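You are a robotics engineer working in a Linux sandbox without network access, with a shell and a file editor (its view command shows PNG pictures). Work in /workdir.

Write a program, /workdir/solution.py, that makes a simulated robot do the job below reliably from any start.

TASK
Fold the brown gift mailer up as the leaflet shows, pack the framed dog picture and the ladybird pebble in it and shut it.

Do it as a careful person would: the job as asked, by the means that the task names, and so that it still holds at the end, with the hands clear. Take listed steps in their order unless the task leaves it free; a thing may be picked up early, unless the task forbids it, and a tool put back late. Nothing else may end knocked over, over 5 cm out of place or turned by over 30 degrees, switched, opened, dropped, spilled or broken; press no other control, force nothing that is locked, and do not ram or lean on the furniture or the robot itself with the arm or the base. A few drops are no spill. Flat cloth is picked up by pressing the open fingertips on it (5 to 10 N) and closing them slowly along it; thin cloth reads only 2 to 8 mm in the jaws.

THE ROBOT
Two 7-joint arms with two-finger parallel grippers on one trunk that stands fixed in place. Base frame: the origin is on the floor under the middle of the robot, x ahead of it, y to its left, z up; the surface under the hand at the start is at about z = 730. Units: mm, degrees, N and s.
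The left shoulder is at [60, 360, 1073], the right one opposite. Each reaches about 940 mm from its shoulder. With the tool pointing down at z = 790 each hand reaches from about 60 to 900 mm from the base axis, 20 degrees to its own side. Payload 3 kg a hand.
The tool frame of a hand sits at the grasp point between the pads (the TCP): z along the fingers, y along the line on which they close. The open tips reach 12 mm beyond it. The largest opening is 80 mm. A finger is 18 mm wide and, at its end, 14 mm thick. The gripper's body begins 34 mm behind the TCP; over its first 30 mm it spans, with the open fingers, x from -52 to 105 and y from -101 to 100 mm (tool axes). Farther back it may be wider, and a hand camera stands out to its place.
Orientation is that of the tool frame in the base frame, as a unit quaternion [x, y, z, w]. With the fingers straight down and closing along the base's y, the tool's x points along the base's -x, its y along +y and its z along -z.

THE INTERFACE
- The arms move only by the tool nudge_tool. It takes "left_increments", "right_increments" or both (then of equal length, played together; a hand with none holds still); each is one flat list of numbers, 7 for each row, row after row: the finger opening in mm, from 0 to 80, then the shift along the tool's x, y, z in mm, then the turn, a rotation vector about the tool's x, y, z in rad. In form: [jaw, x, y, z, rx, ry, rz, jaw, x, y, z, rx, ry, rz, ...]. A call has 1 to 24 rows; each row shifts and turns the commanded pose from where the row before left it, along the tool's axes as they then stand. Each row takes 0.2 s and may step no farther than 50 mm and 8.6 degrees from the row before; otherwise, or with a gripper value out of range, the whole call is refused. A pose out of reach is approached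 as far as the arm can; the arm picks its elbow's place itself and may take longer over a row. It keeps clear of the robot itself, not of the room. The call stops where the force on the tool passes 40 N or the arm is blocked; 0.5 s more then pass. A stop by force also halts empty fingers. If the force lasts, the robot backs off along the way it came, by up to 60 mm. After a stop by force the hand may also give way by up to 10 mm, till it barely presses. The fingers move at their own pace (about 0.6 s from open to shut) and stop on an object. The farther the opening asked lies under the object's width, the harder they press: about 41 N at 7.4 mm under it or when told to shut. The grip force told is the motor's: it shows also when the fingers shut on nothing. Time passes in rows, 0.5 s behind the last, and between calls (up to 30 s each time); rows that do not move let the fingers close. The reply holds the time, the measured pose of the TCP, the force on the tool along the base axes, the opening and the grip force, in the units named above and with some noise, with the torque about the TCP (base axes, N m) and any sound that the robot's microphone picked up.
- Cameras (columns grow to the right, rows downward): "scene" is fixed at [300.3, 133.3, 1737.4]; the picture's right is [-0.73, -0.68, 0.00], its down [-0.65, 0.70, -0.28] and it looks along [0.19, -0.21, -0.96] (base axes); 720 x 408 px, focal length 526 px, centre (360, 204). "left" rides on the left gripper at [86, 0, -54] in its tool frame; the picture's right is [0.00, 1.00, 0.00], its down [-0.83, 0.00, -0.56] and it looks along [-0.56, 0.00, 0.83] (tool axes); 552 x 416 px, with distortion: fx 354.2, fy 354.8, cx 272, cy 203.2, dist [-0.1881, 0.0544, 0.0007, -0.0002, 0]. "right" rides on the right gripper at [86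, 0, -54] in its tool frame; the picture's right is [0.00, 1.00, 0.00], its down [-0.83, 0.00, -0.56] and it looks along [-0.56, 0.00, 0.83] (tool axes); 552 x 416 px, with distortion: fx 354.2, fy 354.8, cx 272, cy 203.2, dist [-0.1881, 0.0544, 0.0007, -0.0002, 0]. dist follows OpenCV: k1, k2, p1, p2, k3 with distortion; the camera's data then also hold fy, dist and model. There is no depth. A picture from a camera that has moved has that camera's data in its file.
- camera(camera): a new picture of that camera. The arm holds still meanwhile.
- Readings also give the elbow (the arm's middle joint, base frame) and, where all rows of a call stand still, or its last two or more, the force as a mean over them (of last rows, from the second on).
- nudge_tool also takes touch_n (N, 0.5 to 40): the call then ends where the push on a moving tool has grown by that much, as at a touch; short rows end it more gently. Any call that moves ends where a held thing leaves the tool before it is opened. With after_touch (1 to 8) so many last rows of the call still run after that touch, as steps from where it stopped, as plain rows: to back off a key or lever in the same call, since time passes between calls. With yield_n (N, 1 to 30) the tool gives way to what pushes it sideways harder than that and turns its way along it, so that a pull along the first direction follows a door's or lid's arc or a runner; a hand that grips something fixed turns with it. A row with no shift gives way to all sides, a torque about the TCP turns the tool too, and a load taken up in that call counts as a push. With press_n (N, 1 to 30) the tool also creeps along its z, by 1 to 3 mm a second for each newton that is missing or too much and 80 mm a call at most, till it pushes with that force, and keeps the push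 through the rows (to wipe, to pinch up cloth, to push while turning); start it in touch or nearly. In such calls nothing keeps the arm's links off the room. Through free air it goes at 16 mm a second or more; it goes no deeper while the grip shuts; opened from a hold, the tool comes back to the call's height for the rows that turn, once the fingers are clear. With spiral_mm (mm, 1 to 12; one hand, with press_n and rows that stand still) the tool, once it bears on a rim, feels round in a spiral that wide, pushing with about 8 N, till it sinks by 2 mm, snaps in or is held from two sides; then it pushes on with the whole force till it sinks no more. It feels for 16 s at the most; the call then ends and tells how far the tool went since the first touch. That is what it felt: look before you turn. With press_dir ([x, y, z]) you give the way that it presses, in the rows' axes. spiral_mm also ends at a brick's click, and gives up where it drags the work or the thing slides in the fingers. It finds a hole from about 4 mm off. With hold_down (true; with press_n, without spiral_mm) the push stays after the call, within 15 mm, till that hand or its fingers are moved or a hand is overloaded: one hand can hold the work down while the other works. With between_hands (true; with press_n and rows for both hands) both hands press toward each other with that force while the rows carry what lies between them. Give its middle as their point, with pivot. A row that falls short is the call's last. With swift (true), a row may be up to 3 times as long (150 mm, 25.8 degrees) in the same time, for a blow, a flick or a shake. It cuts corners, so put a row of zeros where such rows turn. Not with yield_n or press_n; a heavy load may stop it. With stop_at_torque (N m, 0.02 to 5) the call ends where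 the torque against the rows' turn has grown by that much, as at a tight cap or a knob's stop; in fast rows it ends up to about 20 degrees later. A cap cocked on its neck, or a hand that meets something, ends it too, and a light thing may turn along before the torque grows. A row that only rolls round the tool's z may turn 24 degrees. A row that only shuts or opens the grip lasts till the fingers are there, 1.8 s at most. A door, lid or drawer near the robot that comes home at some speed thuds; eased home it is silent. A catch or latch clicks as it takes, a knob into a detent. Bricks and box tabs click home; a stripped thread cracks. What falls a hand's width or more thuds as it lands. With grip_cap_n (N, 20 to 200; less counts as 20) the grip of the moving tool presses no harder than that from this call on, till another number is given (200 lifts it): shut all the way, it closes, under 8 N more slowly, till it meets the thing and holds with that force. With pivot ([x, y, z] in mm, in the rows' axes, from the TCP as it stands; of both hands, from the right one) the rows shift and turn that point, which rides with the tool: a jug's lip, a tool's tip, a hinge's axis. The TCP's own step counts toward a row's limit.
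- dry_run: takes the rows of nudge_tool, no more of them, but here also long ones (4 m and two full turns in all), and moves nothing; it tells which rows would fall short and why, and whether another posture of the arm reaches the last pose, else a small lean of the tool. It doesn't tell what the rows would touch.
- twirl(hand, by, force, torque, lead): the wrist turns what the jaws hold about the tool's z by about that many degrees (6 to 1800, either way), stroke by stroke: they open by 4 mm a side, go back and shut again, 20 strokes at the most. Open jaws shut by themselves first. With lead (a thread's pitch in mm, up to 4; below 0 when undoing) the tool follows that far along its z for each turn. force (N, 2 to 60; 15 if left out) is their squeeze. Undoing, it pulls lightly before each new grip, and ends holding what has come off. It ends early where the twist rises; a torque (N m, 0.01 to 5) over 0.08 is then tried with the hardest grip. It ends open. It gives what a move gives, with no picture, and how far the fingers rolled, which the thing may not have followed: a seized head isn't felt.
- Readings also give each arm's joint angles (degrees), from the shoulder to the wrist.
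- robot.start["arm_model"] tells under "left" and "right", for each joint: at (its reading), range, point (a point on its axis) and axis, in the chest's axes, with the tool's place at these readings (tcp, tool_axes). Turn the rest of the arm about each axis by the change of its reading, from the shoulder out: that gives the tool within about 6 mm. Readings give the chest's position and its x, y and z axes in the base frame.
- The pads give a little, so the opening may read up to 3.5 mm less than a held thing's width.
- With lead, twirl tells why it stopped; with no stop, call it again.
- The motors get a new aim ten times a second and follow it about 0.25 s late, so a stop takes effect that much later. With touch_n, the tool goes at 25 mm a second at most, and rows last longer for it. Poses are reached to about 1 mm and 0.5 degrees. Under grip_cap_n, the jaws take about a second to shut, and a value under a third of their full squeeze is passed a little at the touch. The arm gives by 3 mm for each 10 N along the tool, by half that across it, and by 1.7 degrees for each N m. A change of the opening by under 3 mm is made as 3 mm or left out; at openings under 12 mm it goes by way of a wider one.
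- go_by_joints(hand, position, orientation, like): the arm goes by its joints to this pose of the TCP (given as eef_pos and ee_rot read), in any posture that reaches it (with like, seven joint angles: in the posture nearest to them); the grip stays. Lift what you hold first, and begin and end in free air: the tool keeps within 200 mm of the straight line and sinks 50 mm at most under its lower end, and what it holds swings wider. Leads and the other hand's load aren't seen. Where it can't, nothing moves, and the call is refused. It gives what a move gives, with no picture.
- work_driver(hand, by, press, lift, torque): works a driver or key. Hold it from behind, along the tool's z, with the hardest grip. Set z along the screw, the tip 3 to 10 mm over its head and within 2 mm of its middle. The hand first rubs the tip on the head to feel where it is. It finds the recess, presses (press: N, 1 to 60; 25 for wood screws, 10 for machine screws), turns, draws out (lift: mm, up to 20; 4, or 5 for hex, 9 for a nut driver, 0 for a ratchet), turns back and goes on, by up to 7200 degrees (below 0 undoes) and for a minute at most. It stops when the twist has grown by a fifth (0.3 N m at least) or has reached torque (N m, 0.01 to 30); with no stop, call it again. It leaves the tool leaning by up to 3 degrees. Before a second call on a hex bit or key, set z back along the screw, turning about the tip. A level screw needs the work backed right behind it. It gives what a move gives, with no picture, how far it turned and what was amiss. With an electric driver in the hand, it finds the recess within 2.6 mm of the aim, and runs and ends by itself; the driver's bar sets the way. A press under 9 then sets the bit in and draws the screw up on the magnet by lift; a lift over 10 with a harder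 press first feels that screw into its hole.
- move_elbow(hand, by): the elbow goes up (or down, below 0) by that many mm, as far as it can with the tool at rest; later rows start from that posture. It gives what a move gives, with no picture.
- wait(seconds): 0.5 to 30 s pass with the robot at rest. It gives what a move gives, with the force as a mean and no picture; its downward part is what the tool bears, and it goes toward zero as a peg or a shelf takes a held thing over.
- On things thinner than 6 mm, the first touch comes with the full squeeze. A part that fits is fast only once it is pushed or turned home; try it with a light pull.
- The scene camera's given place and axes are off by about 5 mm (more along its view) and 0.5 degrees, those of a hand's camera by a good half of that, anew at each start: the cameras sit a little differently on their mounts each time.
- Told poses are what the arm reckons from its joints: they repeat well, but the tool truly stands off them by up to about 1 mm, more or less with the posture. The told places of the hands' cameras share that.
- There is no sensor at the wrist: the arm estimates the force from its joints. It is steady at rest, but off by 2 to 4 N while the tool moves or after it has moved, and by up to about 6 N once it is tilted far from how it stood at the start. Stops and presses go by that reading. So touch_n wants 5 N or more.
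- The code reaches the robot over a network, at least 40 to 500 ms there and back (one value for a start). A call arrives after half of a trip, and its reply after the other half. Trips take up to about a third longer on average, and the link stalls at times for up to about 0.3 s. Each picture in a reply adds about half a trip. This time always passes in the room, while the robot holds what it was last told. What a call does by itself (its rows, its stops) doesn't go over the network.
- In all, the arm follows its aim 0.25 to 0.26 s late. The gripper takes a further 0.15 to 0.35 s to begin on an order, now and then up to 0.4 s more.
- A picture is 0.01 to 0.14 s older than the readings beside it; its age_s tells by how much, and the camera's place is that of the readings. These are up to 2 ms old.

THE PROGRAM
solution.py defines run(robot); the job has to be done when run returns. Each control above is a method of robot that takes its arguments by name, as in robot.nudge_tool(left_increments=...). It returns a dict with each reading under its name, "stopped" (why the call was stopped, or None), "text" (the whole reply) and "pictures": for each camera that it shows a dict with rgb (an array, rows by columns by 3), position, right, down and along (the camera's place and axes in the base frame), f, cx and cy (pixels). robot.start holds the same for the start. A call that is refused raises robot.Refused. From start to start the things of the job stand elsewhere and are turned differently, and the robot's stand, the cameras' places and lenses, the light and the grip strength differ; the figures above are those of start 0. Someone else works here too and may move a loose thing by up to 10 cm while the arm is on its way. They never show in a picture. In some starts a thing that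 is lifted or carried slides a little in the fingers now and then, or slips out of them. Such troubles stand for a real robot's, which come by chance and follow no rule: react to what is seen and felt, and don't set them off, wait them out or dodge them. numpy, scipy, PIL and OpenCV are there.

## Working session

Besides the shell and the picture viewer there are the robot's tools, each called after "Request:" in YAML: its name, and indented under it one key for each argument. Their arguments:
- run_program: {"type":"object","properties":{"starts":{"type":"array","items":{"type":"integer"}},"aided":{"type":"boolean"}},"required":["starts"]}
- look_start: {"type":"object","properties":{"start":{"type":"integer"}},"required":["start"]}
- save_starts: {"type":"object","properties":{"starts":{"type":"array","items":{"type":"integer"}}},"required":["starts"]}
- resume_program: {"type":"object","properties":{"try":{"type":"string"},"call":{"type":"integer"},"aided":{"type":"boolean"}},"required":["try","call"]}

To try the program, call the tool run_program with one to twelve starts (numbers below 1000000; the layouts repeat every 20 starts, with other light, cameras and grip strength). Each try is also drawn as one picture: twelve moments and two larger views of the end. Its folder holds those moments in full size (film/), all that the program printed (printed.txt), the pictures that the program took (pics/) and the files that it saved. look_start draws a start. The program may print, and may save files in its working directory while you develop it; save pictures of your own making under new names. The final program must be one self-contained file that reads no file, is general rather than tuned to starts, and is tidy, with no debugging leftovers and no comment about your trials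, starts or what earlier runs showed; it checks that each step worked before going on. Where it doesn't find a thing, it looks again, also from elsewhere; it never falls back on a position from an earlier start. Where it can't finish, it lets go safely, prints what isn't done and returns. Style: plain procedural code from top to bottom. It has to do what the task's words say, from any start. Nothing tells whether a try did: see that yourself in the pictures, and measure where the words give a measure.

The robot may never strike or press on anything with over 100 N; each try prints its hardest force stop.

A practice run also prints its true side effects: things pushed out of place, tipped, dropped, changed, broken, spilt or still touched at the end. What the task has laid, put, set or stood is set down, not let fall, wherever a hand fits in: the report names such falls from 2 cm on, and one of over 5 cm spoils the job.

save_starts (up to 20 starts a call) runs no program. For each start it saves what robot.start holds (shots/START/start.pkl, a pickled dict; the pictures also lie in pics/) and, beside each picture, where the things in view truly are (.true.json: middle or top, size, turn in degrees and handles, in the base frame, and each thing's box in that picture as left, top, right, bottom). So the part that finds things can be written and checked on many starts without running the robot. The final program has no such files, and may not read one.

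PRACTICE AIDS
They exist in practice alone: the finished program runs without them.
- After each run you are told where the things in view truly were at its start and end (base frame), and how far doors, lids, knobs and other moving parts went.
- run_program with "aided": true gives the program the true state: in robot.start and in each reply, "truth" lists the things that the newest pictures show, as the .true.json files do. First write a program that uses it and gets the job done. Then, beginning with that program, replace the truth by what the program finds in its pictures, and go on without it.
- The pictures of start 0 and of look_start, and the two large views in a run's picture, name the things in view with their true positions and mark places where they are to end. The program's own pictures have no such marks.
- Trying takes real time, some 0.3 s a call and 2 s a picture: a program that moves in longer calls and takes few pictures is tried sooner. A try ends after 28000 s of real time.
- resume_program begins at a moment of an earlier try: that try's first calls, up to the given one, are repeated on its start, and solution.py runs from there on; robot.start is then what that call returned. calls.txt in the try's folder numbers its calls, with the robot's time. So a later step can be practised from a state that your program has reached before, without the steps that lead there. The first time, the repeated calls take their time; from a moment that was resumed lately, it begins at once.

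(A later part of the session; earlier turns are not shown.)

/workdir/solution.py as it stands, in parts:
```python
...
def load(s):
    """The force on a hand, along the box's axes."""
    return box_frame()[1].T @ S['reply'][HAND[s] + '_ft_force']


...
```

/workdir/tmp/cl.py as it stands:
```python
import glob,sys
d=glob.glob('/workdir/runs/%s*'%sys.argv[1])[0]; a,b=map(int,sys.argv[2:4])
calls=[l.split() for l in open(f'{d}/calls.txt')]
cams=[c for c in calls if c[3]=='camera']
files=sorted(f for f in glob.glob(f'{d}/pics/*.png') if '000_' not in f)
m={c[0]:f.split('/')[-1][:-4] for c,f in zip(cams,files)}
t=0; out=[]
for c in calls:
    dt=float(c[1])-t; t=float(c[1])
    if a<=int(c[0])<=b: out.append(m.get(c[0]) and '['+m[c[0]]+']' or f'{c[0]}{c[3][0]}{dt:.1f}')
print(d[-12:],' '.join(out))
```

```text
truly, at the end (base frame, mm): brown gift mailer right wall top middle [435.0, -81.0, 791.0], turned to 90.0 degrees (shut 90.0, open 0.0); brown gift mailer left wall top middle [428.0, 79.0, 791.0], turned to 90.3 degrees (shut 90.0, open 0.0); brown gift mailer right outer wall middle [436.0, -85.0, 761.0], turned to 89.5 degrees (shut 90.0, open 0.0); brown gift mailer right lid wing middle [436.0, -71.0, 768.0], turned to 96.7 degrees (shut 90.0, open 0.0); brown gift mailer left lid wing middle [429.0, 69.0, 768.0], turned to 94.6 degrees (shut 90.0, open 0.0); brown gift mailer left outer wall middle [427.0, 82.0, 761.0], turned to 89.5 degrees (shut 90.0, open 0.0); brown gift mailer right inner wall middle [435.0, -77.0, 762.0], turned to 89.3 degrees (shut 90.0, open 0.0); brown gift mailer left inner wall middle [428.0, 75.0, 762.0], turned to 89.0 degrees (shut 90.0, open 0.0); brown gift mailer lid middle [432.0, -1.0, 790.0], turned to 90.4 degrees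 (shut 90.0, open 0.0); brown gift mailer tuck flap middle [383.0, -4.0, 763.0], turned to 89.2 degrees (shut 90.0, open 0.0); brown gift mailer back wall middle [483.0, 1.0, 761.0], turned to 90.7 degrees (shut 90.0, open 0.0); brown gift mailer front wall middle [380.0, -4.0, 761.0], turned to 89.7 degrees (shut 90.0, open 0.0)
truly, parts that move: brown gift mailer right inner wall turns from 90 (shut) to 0 (open) degrees: -0 at the start, -0 to 106.1 on the way, 89.3 at the end; brown gift mailer right wall top turns from 90 (shut) to 0 (open) degrees: -0 at the start, -0.5 to 99.3 on the way, 90 at the end; brown gift mailer left inner wall turns from 90 (shut) to 0 (open) degrees: -0 at the start, -0 to 105 on the way, 89 at the end; brown gift mailer right outer wall turns from 90 (shut) to 0 (open) degrees: -0 at the start, -2.3 to 90.4 on the way, 89.5 at the end; brown gift mailer left wall top turns from 90 (shut) to 0 (open) degrees: -0 at the start, -0 to 98.7 on the way, 90.3 at the end; brown gift mailer right back ear turns from 90 (shut) to 0 (open) degrees: 0 at the start, -17.2 to 160.3 on the way, 89.4 at the end; brown gift mailer left front ear turns from 90 (shut) to 0 (open) degrees: -0 at the start, -0 to 163.7 on the way, 89.4 at the end; brown gift mailer left outer wall turns from 90 (shut) to 0 (open) degrees: -0 at the start, -0.3 to 90.5 on the way, 89.5 at the end
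Could not fold the front wall: stopped in row 3 (left hand): the force on the tool passed its limit at 40 N (the readings are from after the stop); the commanded pose is now the measured one
The mailer is folded, packed and shut.

start 226: the program ran to its end; ended at 782 s after 385 calls; force stops 0; side effects: none; picture: runs/078_start226/film.png
truly, at the start (base frame, mm): brown gift mailer middle [524.0, -47.0, 731.0], turned -79.0 degrees; framed dog picture middle [671.0, -284.0, 738.0], turned -162.0 degrees; brown gift mailer inside top [528.0, -47.0, 733.0], turned -79.0 degrees; ladybird pebble middle [664.0, 275.0, 740.0], turned -77.0 degrees; brown gift mailer right inner wall middle [559.0, -222.0, 731.0], turned to -0.0 degrees (shut 90.0, open 0.0); brown gift mailer right wall top middle [553.0, -190.0, 731.0], turned to -0.0 degrees (shut 90.0, open 0.0); brown gift mailer right outer wall middle [546.0, -158.0, 731.0], turned to -0.0 degrees (shut 90.0, open 0.0); brown gift mailer right front ear middle [466.0, -164.0, 731.0], turned to -0.0 degrees (shut 90.0, open 0.0); brown gift mailer right back ear middle [622.0, -132.0, 731.0], turned to 0.0 degrees (shut 90.0, open 0.0); brown gift mailer front wall middle [445.0, -63.0, 731.0], turned to 0.0 degrees (shut 90.0, open 0.0); brown gift mailer right lid wing middle [700.0, -107.0, 731.0], turned to 0.0 degrees (shut 90.0, open 0.0); brown gift mailer back wall middle [603.0, -31.0, 731.0], turned to -0.0 degrees (shut 90.0, open 0.0); brown gift mailer left inner wall middle [489.0, 127.0, 731.0], turned to -0.0 degrees (shut 90.0, open 0.0); brown gift mailer left wall top middle [495.0, 96.0, 731.0], turned to -0.0 degrees (shut 90.0, open 0.0); brown gift mailer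 lid middle [681.0, -16.0, 731.0], turned to -0.0 degrees (shut 90.0, open 0.0); brown gift mailer left back ear middle [582.0, 69.0, 731.0], turned to 0.0 degrees (shut 90.0, open 0.0)
truly, at the end (base frame, mm): brown gift mailer right wall top middle [480.0, -82.0, 791.0], turned to 89.6 degrees (shut 90.0, open 0.0); brown gift mailer left wall top middle [474.0, 78.0, 791.0], turned to 89.7 degrees (shut 90.0, open 0.0); brown gift mailer right lid wing middle [481.0, -72.0, 768.0], turned to 94.8 degrees (shut 90.0, open 0.0); brown gift mailer right outer wall middle [480.0, -86.0, 761.0], turned to 89.5 degrees (shut 90.0, open 0.0); brown gift mailer left lid wing middle [476.0, 68.0, 768.0], turned to 94.2 degrees (shut 90.0, open 0.0); brown gift mailer left outer wall middle [474.0, 81.0, 761.0], turned to 89.5 degrees (shut 90.0, open 0.0); brown gift mailer right inner wall middle [480.0, -79.0, 762.0], turned to 89.7 degrees (shut 90.0, open 0.0); brown gift mailer left inner wall middle [475.0, 74.0, 762.0], turned to 89.6 degrees (shut 90.0, open 0.0); brown gift mailer lid middle [478.0, -2.0, 789.0], turned to 90.6 degrees (shut 90.0, open 0.0); brown gift mailer front wall middle [426.0, -4.0, 761.0], turned to 89.7 degrees (shut 90.0, open 0.0); brown gift mailer back wall middle [528.0, -1.0, 761.0], turned to 90.7 degrees (shut 90.0, open 0.0)
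truly, parts that move: brown gift mailer right inner wall turns from 90 (shut) to 0 (open) degrees: -0 at the start, -0 to 107.6 on the way, 89.7 at the end; brown gift mailer right wall top turns from 90 (shut) to 0 (open) degrees: -0 at the start, -0.5 to 99.4 on the way, 89.6 at the end; brown gift mailer right outer wall turns from 90 (shut) to 0 (open) degrees: -0 at the start, -2.5 to 90.5 on the way, 89.5 at the end; brown gift mailer right front ear turns from 90 (shut) to 0 (open) degrees: -0 at the start, -0 to 166.2 on the way, 89.4 at the end; brown gift mailer right back ear turns from 90 (shut) to 0 (open) degrees: 0 at the start, -17.6 to 161.3 on the way, 89.4 at the end; brown gift mailer front wall turns from 90 (shut) to 0 (open) degrees: 0 at the start, 0 to 127.5 on the way, 89.7 at the end; brown gift mailer right lid wing turns from 90 (shut) to 0 (open) degrees: 0 at the start, -12.8 to 164.7 on the way, 94.8 at the end; brown gift mailer back wall turns from 90 (shut) to 0 (open) degrees: -0 at the start, -0.2 to 144.1 on the way, 90.7 at the end
The mailer is folded, packed and shut.

start 228: the program ran to its end; ended at 794 s after 399 calls; force stops 0; side effects: none; picture: runs/078_start228/film.png
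truly, at the start (base frame, mm): brown gift mailer middle [432.0, 39.0, 731.0], turned -32.0 degrees; framed dog picture middle [472.0, -279.0, 738.0], turned -119.0 degrees; brown gift mailer inside top [434.0, 42.0, 733.0], turned -32.0 degrees; ladybird pebble middle [493.0, 337.0, 740.0], turned -86.0 degrees; brown gift mailer tuck flap middle [556.0, 240.0, 731.0], turned to -0.0 degrees (shut 90.0, open 0.0); brown gift mailer left lid wing middle [437.0, 225.0, 731.0], turned to 0.0 degrees (shut 90.0, open 0.0); yellow painted t-shirt middle [696.0, 410.0, 762.0], its own corners (two of the hem, then the upper outer ends) [[617.0, 405.0, 731.0], [689.0, 414.0, 731.0], [745.0, 311.0, 731.0], [641.0, 486.0, 731.0]], the middle of its top edge [780.0, 387.0, 735.0], 20% lying open; brown gift mailer lid middle [516.0, 176.0, 731.0], turned to -0.0 degrees (shut 90.0, open 0.0); brown gift mailer right front ear middle [478.0, -82.0, 731.0], turned to -0.0 degrees (shut 90.0, open 0.0); teal painting smock middle [699.0, -317.0, 754.0], its own corners (two of the hem, then the upper outer ends) [[712.0, -221.0, 735.0], [787.0, -403.0, 733.0], [724.0, -360.0, 738.0], [644.0, -322.0, 733.0]], the middle of its top edge [765.0, -293.0, 731.0], 20% lying open; brown gift mailer right inner wall middle [583.0, -54.0, 731.0], turned to -0.0 degrees (shut 90.0, open 0.0); brown gift mailer right wall top middle [556.0, -37.0, 731.0], turned to -0.0 degrees (shut 90.0, open 0.0); brown gift mailer right outer wall middle [528.0, -20.0, 731.0], turned to -0.0 degrees (shut 90.0, open 0.0); brown gift mailer right lid wing middle [596.0, 127.0, 731.0], turned to 0.0 degrees (shut 90.0, open 0.0); brown gift mailer left back ear middle [386.0, 160.0, 731.0], turned to 0.0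 degrees (shut 90.0, open 0.0); brown gift mailer back wall middle [475.0, 108.0, 731.0], turned to -0.0 degrees (shut 90.0, open 0.0)
truly, at the end (base frame, mm): brown gift mailer right wall top middle [443.0, -82.0, 791.0], turned to 89.8 degrees (shut 90.0, open 0.0); brown gift mailer left wall top middle [436.0, 78.0, 791.0], turned to 89.2 degrees (shut 90.0, open 0.0); brown gift mailer right lid wing middle [443.0, -72.0, 768.0], turned to 94.7 degrees (shut 90.0, open 0.0); brown gift mailer right outer wall middle [443.0, -86.0, 761.0], turned to 89.5 degrees (shut 90.0, open 0.0); brown gift mailer left lid wing middle [437.0, 68.0, 768.0], turned to 94.2 degrees (shut 90.0, open 0.0); brown gift mailer left outer wall middle [436.0, 81.0, 761.0], turned to 89.5 degrees (shut 90.0, open 0.0); brown gift mailer right inner wall middle [442.0, -79.0, 762.0], turned to 89.5 degrees (shut 90.0, open 0.0); brown gift mailer left inner wall middle [436.0, 74.0, 762.0], turned to 90.1 degrees (shut 90.0, open 0.0); brown gift mailer lid middle [440.0, -2.0, 789.0], turned to 90.5 degrees (shut 90.0, open 0.0); brown gift mailer front wall middle [388.0, -4.0, 761.0], turned to 89.6 degrees (shut 90.0, open 0.0); brown gift mailer back wall middle [490.0, 0.0, 761.0], turned to 90.8 degrees (shut 90.0, open 0.0); teal painting smock middle [699.0, -317.0, 754.0], its own corners (two of the hem, then the upper outer ends) [[712.0, -221.0, 735.0], [787.0, -403.0, 733.0], [724.0, -360.0, 738.0], [644.0, -322.0, 733.0]], the middle of its top edge [765.0, -293.0, 731.0], 20% lying open; yellow painted t-shirt middle [696.0, 410.0, 762.0], its own corners (two of the hem, then the upper outer ends) [[617.0, 405.0, 731.0], [689.0, 414.0, 731.0], [745.0, 311.0, 731.0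], [641.0, 486.0, 731.0]], the middle of its top edge [780.0, 387.0, 735.0], 20% lying open
truly, parts that move: brown gift mailer tuck flap turns from 90 (shut) to 0 (open) degrees: -0 at the start, -3.7 to 107.6 on the way, 89.1 at the end; brown gift mailer left lid wing turns from 90 (shut) to 0 (open) degrees: 0 at the start, -0.1 to 163.9 on the way, 94.2 at the end; brown gift mailer lid turns from 90 (shut) to 0 (open) degrees: -0 at the start, -0 to 90.5 on the way, 90.5 at the end; brown gift mailer right front ear turns from 90 (shut) to 0 (open) degrees: -0 at the start, -0 to 163.1 on the way, 89.4 at the end; brown gift mailer right inner wall turns from 90 (shut) to 0 (open) degrees: -0 at the start, -0 to 104.5 on the way, 89.5 at the end; brown gift mailer right wall top turns from 90 (shut) to 0 (open) degrees: -0 at the start, -0.5 to 99.4 on the way, 89.8 at the end; brown gift mailer right outer wall turns from 90 (shut) to 0 (open) degrees: -0 at the start, -2 to 90.5 on the way, 89.5 at the end; brown gift mailer right lid wing turns from 90 (shut) to 0 (open) degrees: 0 at the start, -9.9 to 164.7 on the way, 94.7 at the end
The mailer is folded, packed and shut.

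start 230: the program ran to its end; ended at 822 s after 392 calls; force stops 0; side effects: none; picture: runs/078_start230/film.png
truly, at the start (base frame, mm): brown gift mailer middle [505.0, 12.0, 731.0], turned -129.0 degrees; framed dog picture middle [591.0, -318.0, 738.0], turned -105.0 degrees; brown gift mailer inside top [508.0, 10.0, 733.0], turned -129.0 degrees; ladybird pebble middle [586.0, 277.0, 740.0], turned -99.0 degrees; brown gift mailer right lid wing middle [573.0, -161.0, 731.0], turned to 0.0 degrees (shut 90.0, open 0.0); brown gift mailer left front ear middle [507.0, 142.0, 731.0], turned to -0.0 degrees (shut 90.0, open 0.0); brown gift mailer left inner wall middle [616.0, 151.0, 731.0], turned to -0.0 degrees (shut 90.0, open 0.0); brown gift mailer left wall top middle [596.0, 126.0, 731.0], turned to -0.0 degrees (shut 90.0, open 0.0); brown gift mailer right back ear middle [504.0, -118.0, 731.0], turned to 0.0 degrees (shut 90.0, open 0.0); brown gift mailer left outer wall middle [576.0, 100.0, 731.0], turned to -0.0 degrees (shut 90.0, open 0.0); brown gift mailer tuck flap middle [690.0, -135.0, 731.0], turned to -0.0 degrees (shut 90.0, open 0.0); teal painting smock middle [799.0, -367.0, 754.0], its own corners (two of the hem, then the upper outer ends) [[812.0, -271.0, 735.0], [887.0, -453.0, 733.0], [823.0, -410.0, 738.0], [744.0, -373.0, 733.0]], the middle of its top edge [865.0, -343.0, 731.0], 20% lying open; brown gift mailer lid middle [631.0, -88.0, 731.0], turned to -0.0 degrees (shut 90.0, open 0.0); brown gift mailer front wall middle [442.0, 62.0, 731.0], turned to 0.0 degrees (shut 90.0, open 0.0); brown gift mailer right inner wall middle [395.0, -127.0, 731.0], turned to -0.0 degrees (shut 90.0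, open 0.0); brown gift mailer left back ear middle [631.0, 43.0, 731.0], turned to 0.0 degrees (shut 90.0, open 0.0)
truly, at the end (base frame, mm): brown gift mailer middle [436.0, 0.0, 731.0], turned -89.0 degrees; brown gift mailer right wall top middle [437.0, -80.0, 791.0], turned to 89.7 degrees (shut 90.0, open 0.0); brown gift mailer left wall top middle [435.0, 81.0, 791.0], turned to 89.0 degrees (shut 90.0, open 0.0); brown gift mailer right outer wall middle [438.0, -83.0, 761.0], turned to 89.5 degrees (shut 90.0, open 0.0); brown gift mailer right lid wing middle [438.0, -70.0, 768.0], turned to 95.5 degrees (shut 90.0, open 0.0); brown gift mailer left outer wall middle [435.0, 84.0, 761.0], turned to 89.5 degrees (shut 90.0, open 0.0); brown gift mailer left lid wing middle [437.0, 70.0, 768.0], turned to 95.1 degrees (shut 90.0, open 0.0); brown gift mailer right inner wall middle [437.0, -76.0, 762.0], turned to 89.6 degrees (shut 90.0, open 0.0); brown gift mailer left inner wall middle [436.0, 77.0, 762.0], turned to 90.3 degrees (shut 90.0, open 0.0); brown gift mailer lid middle [437.0, 0.0, 789.0], turned to 90.4 degrees (shut 90.0, open 0.0); brown gift mailer tuck flap middle [388.0, 0.0, 762.0], turned to 89.2 degrees (shut 90.0, open 0.0); brown gift mailer back wall middle [488.0, 1.0, 761.0], turned to 90.9 degrees (shut 90.0, open 0.0); brown gift mailer front wall middle [385.0, 0.0, 761.0], turned to 89.5 degrees (shut 90.0, open 0.0)
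truly, parts that move: brown gift mailer right lid wing turns from 90 (shut) to 0 (open) degrees: 0 at the start, -6.3 to 166.4 on the way, 95.5 at the end; brown gift mailer left front ear turns from 90 (shut) to 0 (open) degrees: -0 at the start, -0 to 164 on the way, 89.4 at the end; brown gift mailer left inner wall turns from 90 (shut) to 0 (open) degrees: -0 at the start, -0 to 108.8 on the way, 90.3 at the end; brown gift mailer left wall top turns from 90 (shut) to 0 (open) degrees: -0 at the start, -0 to 98.8 on the way, 89 at the end; brown gift mailer right back ear turns from 90 (shut) to 0 (open) degrees: 0 at the start, -18.2 to 159.7 on the way, 89.4 at the end; brown gift mailer left outer wall turns from 90 (shut) to 0 (open) degrees: -0 at the start, -0 to 90.4 on the way, 89.5 at the end; brown gift mailer tuck flap turns from 90 (shut) to 0 (open) degrees: -0 at the start, -3.9 to 107 on the way, 89.2 at the end; brown gift mailer lid turns from 90 (shut) to 0 (open) degrees: -0 at the start, -0 to 90.4 on the way, 90.4 at the end
The mailer is folded, packed and shut.

start 231: the program ran to its end; ended at 930 s after 445 calls; force stops 0; side effects: none; picture: runs/078_start231/film.png
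truly, at the start (base frame, mm): brown gift mailer middle [494.0, 174.0, 731.0], turned -142.0 degrees; framed dog picture middle [586.0, -260.0, 738.0], turned 95.0 degrees; brown gift mailer inside top [496.0, 171.0, 733.0], turned -142.0 degrees; ladybird pebble middle [549.0, 356.0, 740.0], turned -92.0 degrees; brown gift mailer right lid wing middle [520.0, -10.0, 731.0], turned to 0.0 degrees (shut 90.0, open 0.0); brown gift mailer right back ear middle [463.0, 48.0, 731.0], turned to 0.0 degrees (shut 90.0, open 0.0); brown gift mailer lid middle [593.0, 49.0, 731.0], turned to -0.0 degrees (shut 90.0, open 0.0); brown gift mailer tuck flap middle [640.0, -11.0, 731.0], turned to -0.0 degrees (shut 90.0, open 0.0); brown gift mailer right inner wall middle [354.0, 64.0, 731.0], turned to -0.0 degrees (shut 90.0, open 0.0); brown gift mailer right wall top middle [379.0, 84.0, 731.0], turned to -0.0 degrees (shut 90.0, open 0.0); brown gift mailer right outer wall middle [405.0, 104.0, 731.0], turned to -0.0 degrees (shut 90.0, open 0.0); brown gift mailer back wall middle [544.0, 111.0, 731.0], turned to -0.0 degrees (shut 90.0, open 0.0); brown gift mailer left front ear middle [524.0, 300.0, 731.0], turned to -0.0 degrees (shut 90.0, open 0.0); brown gift mailer left lid wing middle [667.0, 107.0, 731.0], turned to 0.0 degrees (shut 90.0, open 0.0); brown gift mailer front wall middle [443.0, 237.0, 731.0], turned to 0.0 degrees (shut 90.0, open 0.0); brown gift mailer left outer wall middle [582.0, 244.0, 731.0], turned to -0.0 degrees (shut 90.0, open 0.0)
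truly, at the end (base frame, mm): brown gift mailer right wall top middle [437.0, -80.0, 791.0], turned to 89.5 degrees (shut 90.0, open 0.0); brown gift mailer left wall top middle [435.0, 80.0, 791.0], turned to 90.0 degrees (shut 90.0, open 0.0); brown gift mailer right lid wing middle [438.0, -70.0, 768.0], turned to 94.9 degrees (shut 90.0, open 0.0); brown gift mailer right outer wall middle [437.0, -83.0, 761.0], turned to 89.5 degrees (shut 90.0, open 0.0); brown gift mailer right inner wall middle [437.0, -76.0, 762.0], turned to 89.8 degrees (shut 90.0, open 0.0); brown gift mailer left outer wall middle [435.0, 84.0, 761.0], turned to 89.5 degrees (shut 90.0, open 0.0); brown gift mailer left lid wing middle [437.0, 70.0, 768.0], turned to 95.5 degrees (shut 90.0, open 0.0); brown gift mailer left inner wall middle [435.0, 77.0, 762.0], turned to 89.3 degrees (shut 90.0, open 0.0); brown gift mailer lid middle [437.0, 0.0, 789.0], turned to 90.4 degrees (shut 90.0, open 0.0); brown gift mailer back wall middle [487.0, 1.0, 761.0], turned to 90.9 degrees (shut 90.0, open 0.0); brown gift mailer front wall middle [385.0, 0.0, 761.0], turned to 89.5 degrees (shut 90.0, open 0.0); teal painting smock middle [749.0, -267.0, 754.0], its own corners (two of the hem, then the upper outer ends) [[762.0, -171.0, 735.0], [837.0, -353.0, 733.0], [774.0, -310.0, 738.0], [694.0, -272.0, 733.0]], the middle of its top edge [815.0, -243.0, 731.0], 20% lying open
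truly, parts that move: brown gift mailer right lid wing turns from 90 (shut) to 0 (open) degrees: 0 at the start, -4.8 to 164.7 on the way, 94.9 at the end; brown gift mailer right back ear turns from 90 (shut) to 0 (open) degrees: 0 at the start, -21.1 to 161.7 on the way, 89.4 at the end; brown gift mailer lid turns from 90 (shut) to 0 (open) degrees: -0 at the start, -0.2 to 90.4 on the way, 90.4 at the end; brown gift mailer tuck flap turns from 90 (shut) to 0 (open) degrees: -0 at the start, -4 to 107.4 on the way, 89.2 at the end; brown gift mailer right inner wall turns from 90 (shut) to 0 (open) degrees: -0 at the start, -0 to 106.5 on the way, 89.8 at the end; brown gift mailer right wall top turns from 90 (shut) to 0 (open) degrees: -0 at the start, -0.4 to 99.3 on the way, 89.5 at the end; brown gift mailer right outer wall turns from 90 (shut) to 0 (open) degrees: -0 at the start, -1.4 to 90.4 on the way, 89.5 at the end; brown gift mailer back wall turns from 90 (shut) to 0 (open) degrees: -0 at the start, -0.5 to 145.5 on the way, 90.9 at the end
Could not raise the back wall: the blank is not held by its front wall and its tuck flap
Could not pack the pebble: stopped in row 5 (left hand): the held thing left the tool; the commanded pose is now the measured one
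The mailer is folded, packed and shut.

start 233: the program ran to its end; ended at 820 s after 388 calls; force stops 0; side effects: none; picture: runs/078_start233/film.png
truly, at the start (base frame, mm): brown gift mailer middle [452.0, -41.0, 731.0], turned -94.0 degrees; framed dog picture middle [523.0, -290.0, 738.0], turned -141.0 degrees; brown gift mailer inside top [456.0, -42.0, 733.0], turned -94.0 degrees; ladybird pebble middle [536.0, 242.0, 740.0], turned -96.0 degrees; brown gift mailer left lid wing middle [619.0, 40.0, 731.0], turned to 0.0 degrees (shut 90.0, open 0.0); yellow painted t-shirt middle [746.0, 359.0, 762.0], its own corners (two of the hem, then the upper outer ends) [[667.0, 355.0, 731.0], [739.0, 363.0, 731.0], [795.0, 261.0, 731.0], [691.0, 436.0, 731.0]], the middle of its top edge [830.0, 337.0, 735.0], 20% lying open; brown gift mailer left back ear middle [539.0, 55.0, 731.0], turned to 0.0 degrees (shut 90.0, open 0.0); brown gift mailer left inner wall middle [465.0, 136.0, 731.0], turned to -0.0 degrees (shut 90.0, open 0.0); brown gift mailer left wall top middle [463.0, 104.0, 731.0], turned to -0.0 degrees (shut 90.0, open 0.0); brown gift mailer left outer wall middle [460.0, 71.0, 731.0], turned to -0.0 degrees (shut 90.0, open 0.0); mailer leaflet middle [871.0, 3.0, 863.0], turned -89.0 degrees; brown gift mailer lid middle [612.0, -53.0, 731.0], turned to -0.0 degrees (shut 90.0, open 0.0); brown gift mailer tuck flap middle [687.0, -59.0, 731.0], turned to -0.0 degrees (shut 90.0, open 0.0); brown gift mailer back wall middle [533.0, -47.0, 731.0], turned to -0.0 degrees (shut 90.0, open 0.0); teal painting smock middle [749.0, -367.0, 754.0], its own corners (two of the hem, then the upper outer ends) [[762.0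, -271.0, 735.0], [837.0, -453.0, 733.0], [773.0, -410.0, 738.0], [694.0, -373.0, 733.0]], the middle of its top edge [815.0, -343.0, 731.0], 20% lying open; brown gift mailer right lid wing middle [605.0, -147.0, 731.0], turned to 0.0 degrees (shut 90.0, open 0.0)
truly, at the end (base frame, mm): brown gift mailer right wall top middle [438.0, -80.0, 791.0], turned to 90.4 degrees (shut 90.0, open 0.0); brown gift mailer left wall top middle [431.0, 80.0, 791.0], turned to 89.5 degrees (shut 90.0, open 0.0); brown gift mailer right lid wing middle [438.0, -70.0, 768.0], turned to 95.3 degrees (shut 90.0, open 0.0); brown gift mailer right outer wall middle [438.0, -84.0, 761.0], turned to 89.5 degrees (shut 90.0, open 0.0); brown gift mailer left lid wing middle [432.0, 70.0, 768.0], turned to 95.6 degrees (shut 90.0, open 0.0); brown gift mailer left outer wall middle [431.0, 83.0, 761.0], turned to 89.5 degrees (shut 90.0, open 0.0); brown gift mailer right inner wall middle [437.0, -77.0, 762.0], turned to 88.9 degrees (shut 90.0, open 0.0); brown gift mailer left inner wall middle [431.0, 76.0, 762.0], turned to 89.8 degrees (shut 90.0, open 0.0); brown gift mailer lid middle [435.0, 0.0, 790.0], turned to 90.2 degrees (shut 90.0, open 0.0); brown gift mailer back wall middle [485.0, 2.0, 761.0], turned to 90.8 degrees (shut 90.0, open 0.0); brown gift mailer front wall middle [382.0, -2.0, 761.0], turned to 89.5 degrees (shut 90.0, open 0.0); yellow painted t-shirt middle [745.0, 358.0, 759.0], its own corners (two of the hem, then the upper outer ends) [[667.0, 355.0, 731.0], [739.0, 363.0, 731.0], [795.0, 261.0, 731.0], [691.0, 436.0, 731.0]], the middle of its top edge [830.0, 337.0, 735.0], 21% lying open
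truly, parts that move: brown gift mailer left lid wing turns from 90 (shut) to 0 (open) degrees: 0 at the start, 0 to 164.3 on the way, 95.6 at the end; brown gift mailer left back ear turns from 90 (shut) to 0 (open) degrees: 0 at the start, -18 to 160.2 on the way, 89.4 at the end; brown gift mailer left inner wall turns from 90 (shut) to 0 (open) degrees: -0 at the start, -0 to 103.1 on the way, 89.8 at the end; brown gift mailer left wall top turns from 90 (shut) to 0 (open) degrees: -0 at the start, -0 to 98 on the way, 89.5 at the end; brown gift mailer left outer wall turns from 90 (shut) to 0 (open) degrees: -0 at the start, -0 to 90.5 on the way, 89.5 at the end; brown gift mailer lid turns from 90 (shut) to 0 (open) degrees: -0 at the start, -0 to 90.2 on the way, 90.2 at the end; brown gift mailer tuck flap turns from 90 (shut) to 0 (open) degrees: -0 at the start, -3.6 to 107.3 on the way, 89.4 at the end; brown gift mailer back wall turns from 90 (shut) to 0 (open) degrees: -0 at the start, -0.5 to 144.3 on the way, 90.8 at the end
The mailer is folded, packed and shut.

start 236: the program ran to its end; ended at 1057 s after 429 calls; force stops 1, the hardest at 40 N; side effects: none; picture: runs/078_start236/film.png
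truly, at the start (base frame, mm): brown gift mailer middle [462.0, 6.0, 731.0], turned -97.0 degrees; framed dog picture middle [628.0, -216.0, 738.0], turned -30.0 degrees; brown gift mailer inside top [466.0, 5.0, 733.0], turned -97.0 degrees; ladybird pebble middle [614.0, 368.0, 740.0], turned -98.0 degrees; brown gift mailer left inner wall middle [483.0, 182.0, 731.0], turned to -0.0 degrees (shut 90.0, open 0.0); brown gift mailer left wall top middle [480.0, 150.0, 731.0], turned to -0.0 degrees (shut 90.0, open 0.0); brown gift mailer left outer wall middle [476.0, 118.0, 731.0], turned to -0.0 degrees (shut 90.0, open 0.0); brown gift mailer right lid wing middle [611.0, -106.0, 731.0], turned to 0.0 degrees (shut 90.0, open 0.0); brown gift mailer left back ear middle [554.0, 98.0, 731.0], turned to 0.0 degrees (shut 90.0, open 0.0); brown gift mailer right back ear middle [529.0, -106.0, 731.0], turned to 0.0 degrees (shut 90.0, open 0.0); brown gift mailer left front ear middle [396.0, 117.0, 731.0], turned to -0.0 degrees (shut 90.0, open 0.0); brown gift mailer left lid wing middle [633.0, 79.0, 731.0], turned to 0.0 degrees (shut 90.0, open 0.0); teal painting smock middle [799.0, -267.0, 754.0], its own corners (two of the hem, then the upper outer ends) [[812.0, -171.0, 735.0], [887.0, -353.0, 733.0], [824.0, -310.0, 738.0], [744.0, -272.0, 733.0]], the middle of its top edge [865.0, -243.0, 731.0], 20% lying open; brown gift mailer lid middle [622.0, -14.0, 731.0], turned to -0.0 degrees (shut 90.0, open 0.0); brown gift mailer tuck flap middle [697.0, -23.0, 731.0], turned to -0.0 degrees (shut 90.0, open 0.0); brown gift mailer back wall middle [543.0, -4.0, 731.0], turned to -0.0 degrees (shut 90.0, open 0.0)
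truly, at the end (base frame, mm): brown gift mailer left wall top middle [437.0, 82.0, 791.0], turned to 89.1 degrees (shut 90.0, open 0.0); brown gift mailer right wall top middle [442.0, -78.0, 791.0], turned to 89.1 degrees (shut 90.0, open 0.0); brown gift mailer left lid wing middle [438.0, 72.0, 768.0], turned to 95.3 degrees (shut 90.0, open 0.0); brown gift mailer right lid wing middle [442.0, -68.0, 768.0], turned to 95.3 degrees (shut 90.0, open 0.0); brown gift mailer left outer wall middle [437.0, 86.0, 761.0], turned to 89.5 degrees (shut 90.0, open 0.0); brown gift mailer right outer wall middle [442.0, -81.0, 761.0], turned to 89.5 degrees (shut 90.0, open 0.0); brown gift mailer left inner wall middle [437.0, 78.0, 762.0], turned to 90.2 degrees (shut 90.0, open 0.0); brown gift mailer right inner wall middle [442.0, -74.0, 762.0], turned to 90.2 degrees (shut 90.0, open 0.0); brown gift mailer lid middle [440.0, 2.0, 790.0], turned to 90.1 degrees (shut 90.0, open 0.0); brown gift mailer tuck flap middle [391.0, 1.0, 763.0], turned to 89.5 degrees (shut 90.0, open 0.0); brown gift mailer back wall middle [491.0, 4.0, 761.0], turned to 91.0 degrees (shut 90.0, open 0.0); brown gift mailer front wall middle [388.0, 1.0, 761.0], turned to 89.4 degrees (shut 90.0, open 0.0)
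truly, parts that move: brown gift mailer left inner wall turns from 90 (shut) to 0 (open) degrees: -0 at the start, -0 to 108 on the way, 90.2 at the end; brown gift mailer left wall top turns from 90 (shut) to 0 (open) degrees: -0 at the start, -0 to 97.8 on the way, 89.1 at the end; brown gift mailer left outer wall turns from 90 (shut) to 0 (open) degrees: -0 at the start, -0.1 to 90.3 on the way, 89.5 at the end; brown gift mailer right lid wing turns from 90 (shut) to 0 (open) degrees: 0 at the start, -9.4 to 164.1 on the way, 95.3 at the end; brown gift mailer left back ear turns from 90 (shut) to 0 (open) degrees: 0 at the start, -18.5 to 161.9 on the way, 89.5 at the end; brown gift mailer right back ear turns from 90 (shut) to 0 (open) degrees: 0 at the start, -18.5 to 162.2 on the way, 89.5 at the end; brown gift mailer left front ear turns from 90 (shut) to 0 (open) degrees: -0 at the start, -0 to 160.7 on the way, 89.4 at the end; brown gift mailer left lid wing turns from 90 (shut) to 0 (open) degrees: 0 at the start, -0.3 to 164 on the way, 95.3 at the end
Could not fold the front wall: stopped in row 9 (left hand): the force on the tool passed its limit at 40 N (the readings are from after the stop); the commanded pose is now the measured one
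Could not fold the front wall: the front panel stands at only 13 degrees
The mailer is folded, packed and shut.

start 237: the program ran to its end; ended at 856 s after 413 calls; force stops 0; side effects: none; picture: runs/078_start237/film.png
truly, at the start (base frame, mm): brown gift mailer middle [491.0, 106.0, 731.0], turned -144.0 degrees; framed dog picture middle [530.0, -228.0, 738.0], turned -3.0 degrees; brown gift mailer inside top [494.0, 103.0, 733.0], turned -144.0 degrees; ladybird pebble middle [577.0, 328.0, 740.0], turned -101.0 degrees; brown gift mailer tuck flap middle [629.0, -85.0, 731.0], turned to -0.0 degrees (shut 90.0, open 0.0); brown gift mailer right lid wing middle [509.0, -79.0, 731.0], turned to 0.0 degrees (shut 90.0, open 0.0); brown gift mailer lid middle [585.0, -24.0, 731.0], turned to -0.0 degrees (shut 90.0, open 0.0); brown gift mailer left front ear middle [528.0, 230.0, 731.0], turned to -0.0 degrees (shut 90.0, open 0.0); teal painting smock middle [749.0, -317.0, 754.0], its own corners (two of the hem, then the upper outer ends) [[762.0, -221.0, 735.0], [837.0, -403.0, 733.0], [773.0, -360.0, 738.0], [694.0, -323.0, 733.0]], the middle of its top edge [815.0, -293.0, 731.0], 20% lying open; brown gift mailer front wall middle [444.0, 171.0, 731.0], turned to 0.0 degrees (shut 90.0, open 0.0); brown gift mailer left lid wing middle [661.0, 30.0, 731.0], turned to 0.0 degrees (shut 90.0, open 0.0); mailer leaflet middle [846.0, 4.0, 863.0], turned -85.0 degrees; brown gift mailer back wall middle [539.0, 40.0, 731.0], turned to -0.0 degrees (shut 90.0, open 0.0); brown gift mailer right back ear middle [455.0, -19.0, 731.0], turned to 0.0 degrees (shut 90.0, open 0.0); brown gift mailer left outer wall middle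 [583.0, 172.0, 731.0], turned to -0.0 degrees (shut 90.0, open 0.0); brown gift mailer left wall top middle [609.0, 191.0, 731.0], turned to -0.0 degrees (shut 90.0, open 0.0)
truly, at the end (base frame, mm): brown gift mailer right wall top middle [435.0, -81.0, 791.0], turned to 89.6 degrees (shut 90.0, open 0.0); brown gift mailer left wall top middle [433.0, 79.0, 791.0], turned to 89.7 degrees (shut 90.0, open 0.0); brown gift mailer right lid wing middle [436.0, -71.0, 768.0], turned to 94.8 degrees (shut 90.0, open 0.0); brown gift mailer right outer wall middle [435.0, -84.0, 761.0], turned to 89.5 degrees (shut 90.0, open 0.0); brown gift mailer left outer wall middle [433.0, 83.0, 761.0], turned to 89.5 degrees (shut 90.0, open 0.0); brown gift mailer left lid wing middle [435.0, 69.0, 768.0], turned to 95.8 degrees (shut 90.0, open 0.0); brown gift mailer right inner wall middle [435.0, -77.0, 762.0], turned to 89.7 degrees (shut 90.0, open 0.0); brown gift mailer left inner wall middle [434.0, 76.0, 762.0], turned to 89.6 degrees (shut 90.0, open 0.0); brown gift mailer lid middle [435.0, -1.0, 789.0], turned to 90.4 degrees (shut 90.0, open 0.0); brown gift mailer back wall middle [485.0, 0.0, 761.0], turned to 90.8 degrees (shut 90.0, open 0.0); brown gift mailer front wall middle [383.0, -1.0, 761.0], turned to 89.5 degrees (shut 90.0, open 0.0); teal painting smock middle [749.0, -317.0, 754.0], its own corners (two of the hem, then the upper outer ends) [[762.0, -221.0, 735.0], [837.0, -403.0, 733.0], [773.0, -360.0, 738.0], [694.0, -323.0, 733.0]], the middle of its top edge [815.0, -293.0, 731.0], 20% lying open
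truly, parts that move: brown gift mailer tuck flap turns from 90 (shut) to 0 (open) degrees: -0 at the start, -3.4 to 106.9 on the way, 89.2 at the end; brown gift mailer right lid wing turns from 90 (shut) to 0 (open) degrees: 0 at the start, -6.3 to 163.9 on the way, 94.8 at the end; brown gift mailer lid turns from 90 (shut) to 0 (open) degrees: -0 at the start, -0 to 90.4 on the way, 90.4 at the end; brown gift mailer left front ear turns from 90 (shut) to 0 (open) degrees: -0 at the start, -0 to 163.9 on the way, 89.4 at the end; brown gift mailer front wall turns from 90 (shut) to 0 (open) degrees: 0 at the start, 0 to 132 on the way, 89.5 at the end; brown gift mailer left lid wing turns from 90 (shut) to 0 (open) degrees: 0 at the start, -0.1 to 166.2 on the way, 95.8 at the end; brown gift mailer back wall turns from 90 (shut) to 0 (open) degrees: -0 at the start, -0.5 to 144.6 on the way, 90.8 at the end; brown gift mailer right back ear turns from 90 (shut) to 0 (open) degrees: 0 at the start, -18.8 to 161.8 on the way, 89.4 at the end
Could not raise the back wall: stopped in row 10 (right hand): the held thing left the tool; the commanded pose is now the measured one
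The mailer is folded, packed and shut.
```

```bash
cd /workdir/dev; mkdir -p old/v9; cp *.py old/v9/; cp ../solution.py old/v9/solution_078.py; cat > /workdir/tmp/ends.py <<'EOF'
import sys,glob,json,cv2,numpy as np
tiles=[]
for d in sorted(glob.glob('/workdir/runs/%s_*'%sys.argv[1])):
    fs=sorted(f for f in glob.glob(d+'/pics/*.png') if '/000_' not in f)
    inside=[]
    for f in fs:
        j=json.load(open(f[:-4]+'.json'))
        p=j['position']
        if abs(p[2]-(730+200+12+54))<6 and abs(p[1])<40: inside.append(f)
    a=cv2.imread(inside[-1]); b=cv2.imread(fs[-1])
    a=cv2.resize(a[20:320,126:426],(280,280)); b=cv2.resize(b[60:300,150:390],(280,280))
    t=np.vstack([a,b]); cv2.putText(t,d[-3:],(4,18),0,0.6,(0,0,255),2); tiles.append(t)
while len(tiles)%5: tiles.append(tiles[0]*0)
cv2.imwrite('/workdir/tmp/m.png',np.vstack([np.hstack(tiles[i:i+5]) for i in range(0,len(tiles),5)]))
EOF
python3 /workdir/tmp/ends.py 078
```

```text
(no output)
```

View /workdir/tmp/m.png

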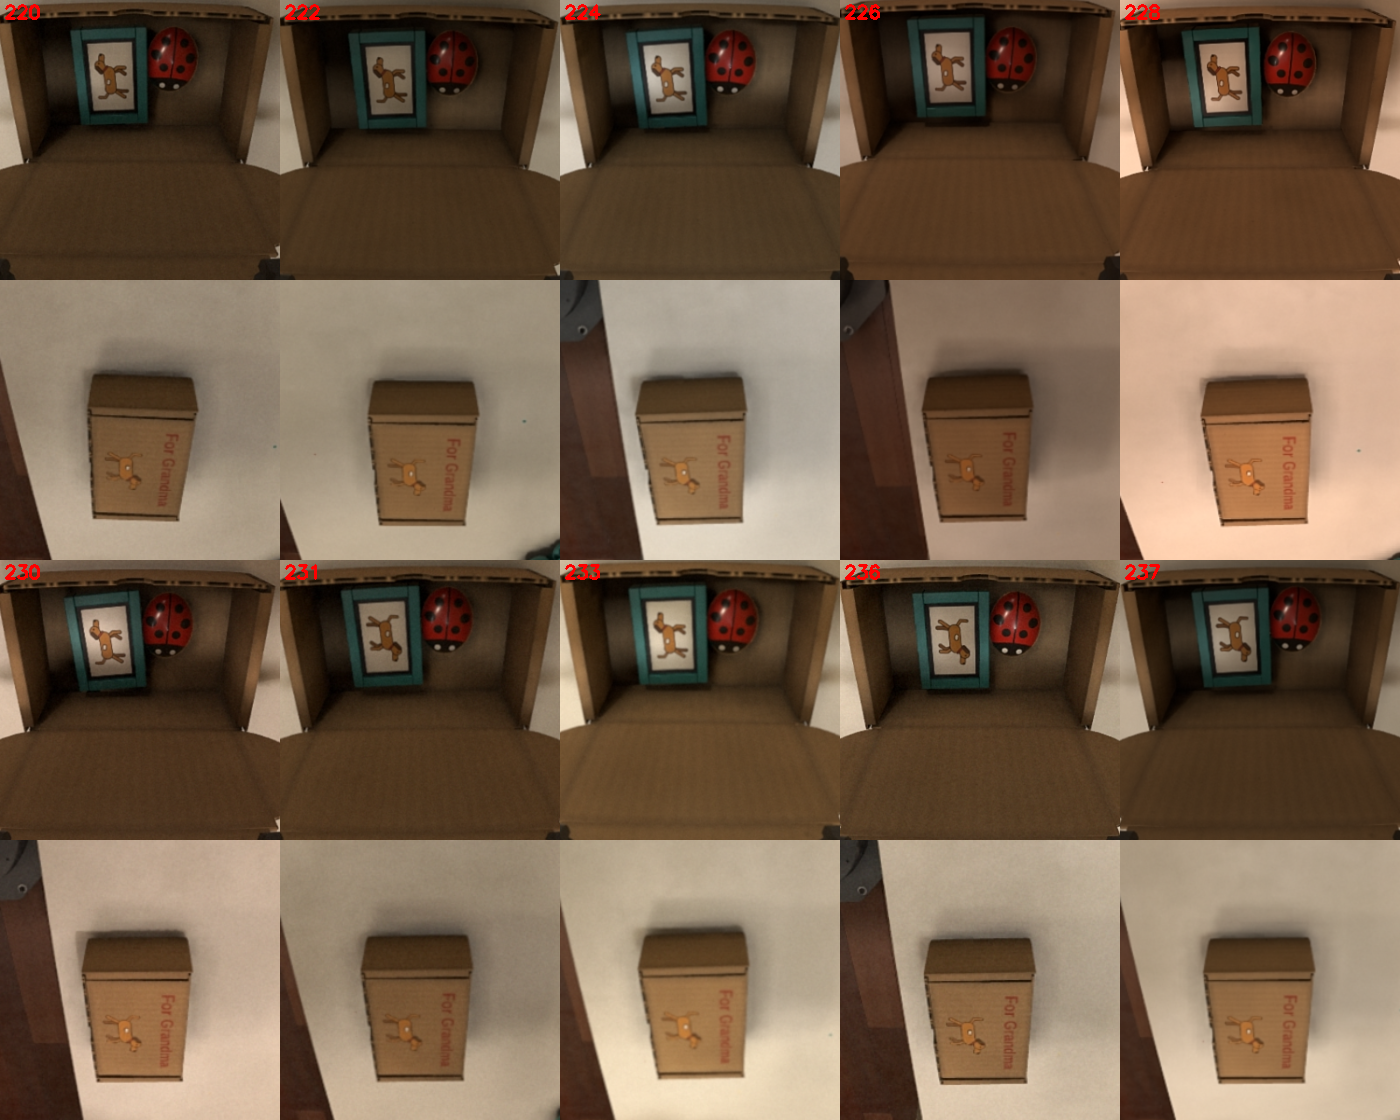

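```bash
cd /workdir/dev; python3 /workdir/tmp/cl.py 078_start222 40 125; python3 /workdir/tmp/cl.py 078_start220 75 125;  python3 /workdir/tmp/cl.py 078_start224 28 70; python3 /workdir/tmp/cl.py 078_start236 28 90
```

```text
078_start222 40n1.6 41n2.0 42n3.7 43n4.7 44n1.8 45w12.6 46n2.3 47g3.0 48n1.3 49n1.7 50g3.4 51n1.3 [067_right] [068_left] 54n1.3 [070_right] [071_left] 57n3.3 58n0.9 [075_left] 60n2.9 61n0.9 62n6.3 63n1.2 64g2.0 65n1.2 [083_right] [084_left] 68n3.1 69n0.8 [088_left] 71n3.1 72n0.8 73g3.3 74n2.4 75n1.4 76n2.7 77n1.6 78g1.9 79g3.2 80n1.4 [101_right] [102_left] 83n3.2 84n0.8 [106_left] 86n3.0 87n0.8 88g3.4 89n1.2 90n2.5 91n1.4 92n2.7 93n1.4 94g2.0 95g3.4 96n1.5 [120_right] [121_left] 99n3.0 100n0.8 [124_left] 102n3.0 103n0.8 104g3.4 105n1.0 106n3.9 107w1.6 108n2.9 109n0.8 110n4.3 111n4.8 112n2.6 113n1.3 114n3.6 115n1.7 116g3.9 117n2.5 118n1.2 119n4.7 120w5.6 121n4.2 122n2.1 123n1.6 124g1.8 125g2.4
078_start220 75w1.7 76n2.8 77n0.8 78n4.7 79n4.6 80n2.6 81n1.3 82n3.6 83n1.7 84g3.8 85n2.4 86n1.0 87n4.7 88w5.6 89n4.2 90n2.2 91n1.6 92g1.8 93g2.4 94n1.3 [120_right] [121_left] 97n1.3 [123_right] [124_left] 100g2.1 101n2.4 102n1.1 103n0.8 [129_left] 105g3.4 106n2.0 107n5.4 108n1.7 109n2.4 110n1.4 111n2.5 112n1.4 113g1.6 114g3.3 115n1.6 [144_right] [145_left] 118n3.1 119n0.8 [148_left] 121n3.4 122n0.8 123n5.3 124g1.8 125n1.4
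078_start224 [036_left] 29g2.6 30n1.0 31n1.0 [041_right] [042_left] 34n6.1 35n1.4 36n1.0 [047_right] 38n3.4 39n1.8 40n2.2 41n3.8 42n1.3 43n3.4 44n1.6 45n2.5 46n1.6 47g2.2 48g3.6 49n1.5 [065_right] [066_left] 52n6.0 53n1.4 54n1.0 [071_right] 56n3.6 57n1.9 58n2.2 59n4.0 60n4.8 61n1.9 62w12.8 63n3.2 64g2.3 65n1.5 66n2.0 67g3.5 68n1.4 [090_right] [091_left]
078_start236 [036_left] 29g2.6 30n1.2 31n1.2 [041_right] [043_left] 34n6.3 35n1.2 36n1.5 37n1.2 [049_right] 39n3.9 40n2.0 41n2.3 42n3.9 43n2.6 44n2.9 45n1.8 46n2.7 47n1.8 48g3.0 49g3.7 50n1.7 [067_right] [068_left] 53n6.2 54n1.2 55n1.6 56n1.3 [074_right] 58n3.7 59n2.8 60n2.4 61n4.0 62n5.0 63n2.1 64w13.0 65n2.6 66g2.7 67n1.7 68n2.3 69g3.7 70n1.7 [093_right] [094_left] 73n2.1 [097_right] [098_left] 76n6.3 77n1.2 78n1.8 79n1.3 [104_right] 81n3.3 82n2.0 83n2.2 84n4.0 85n5.0 86n2.2 87w13.0 88n2.7 89g2.6 90n1.7
```

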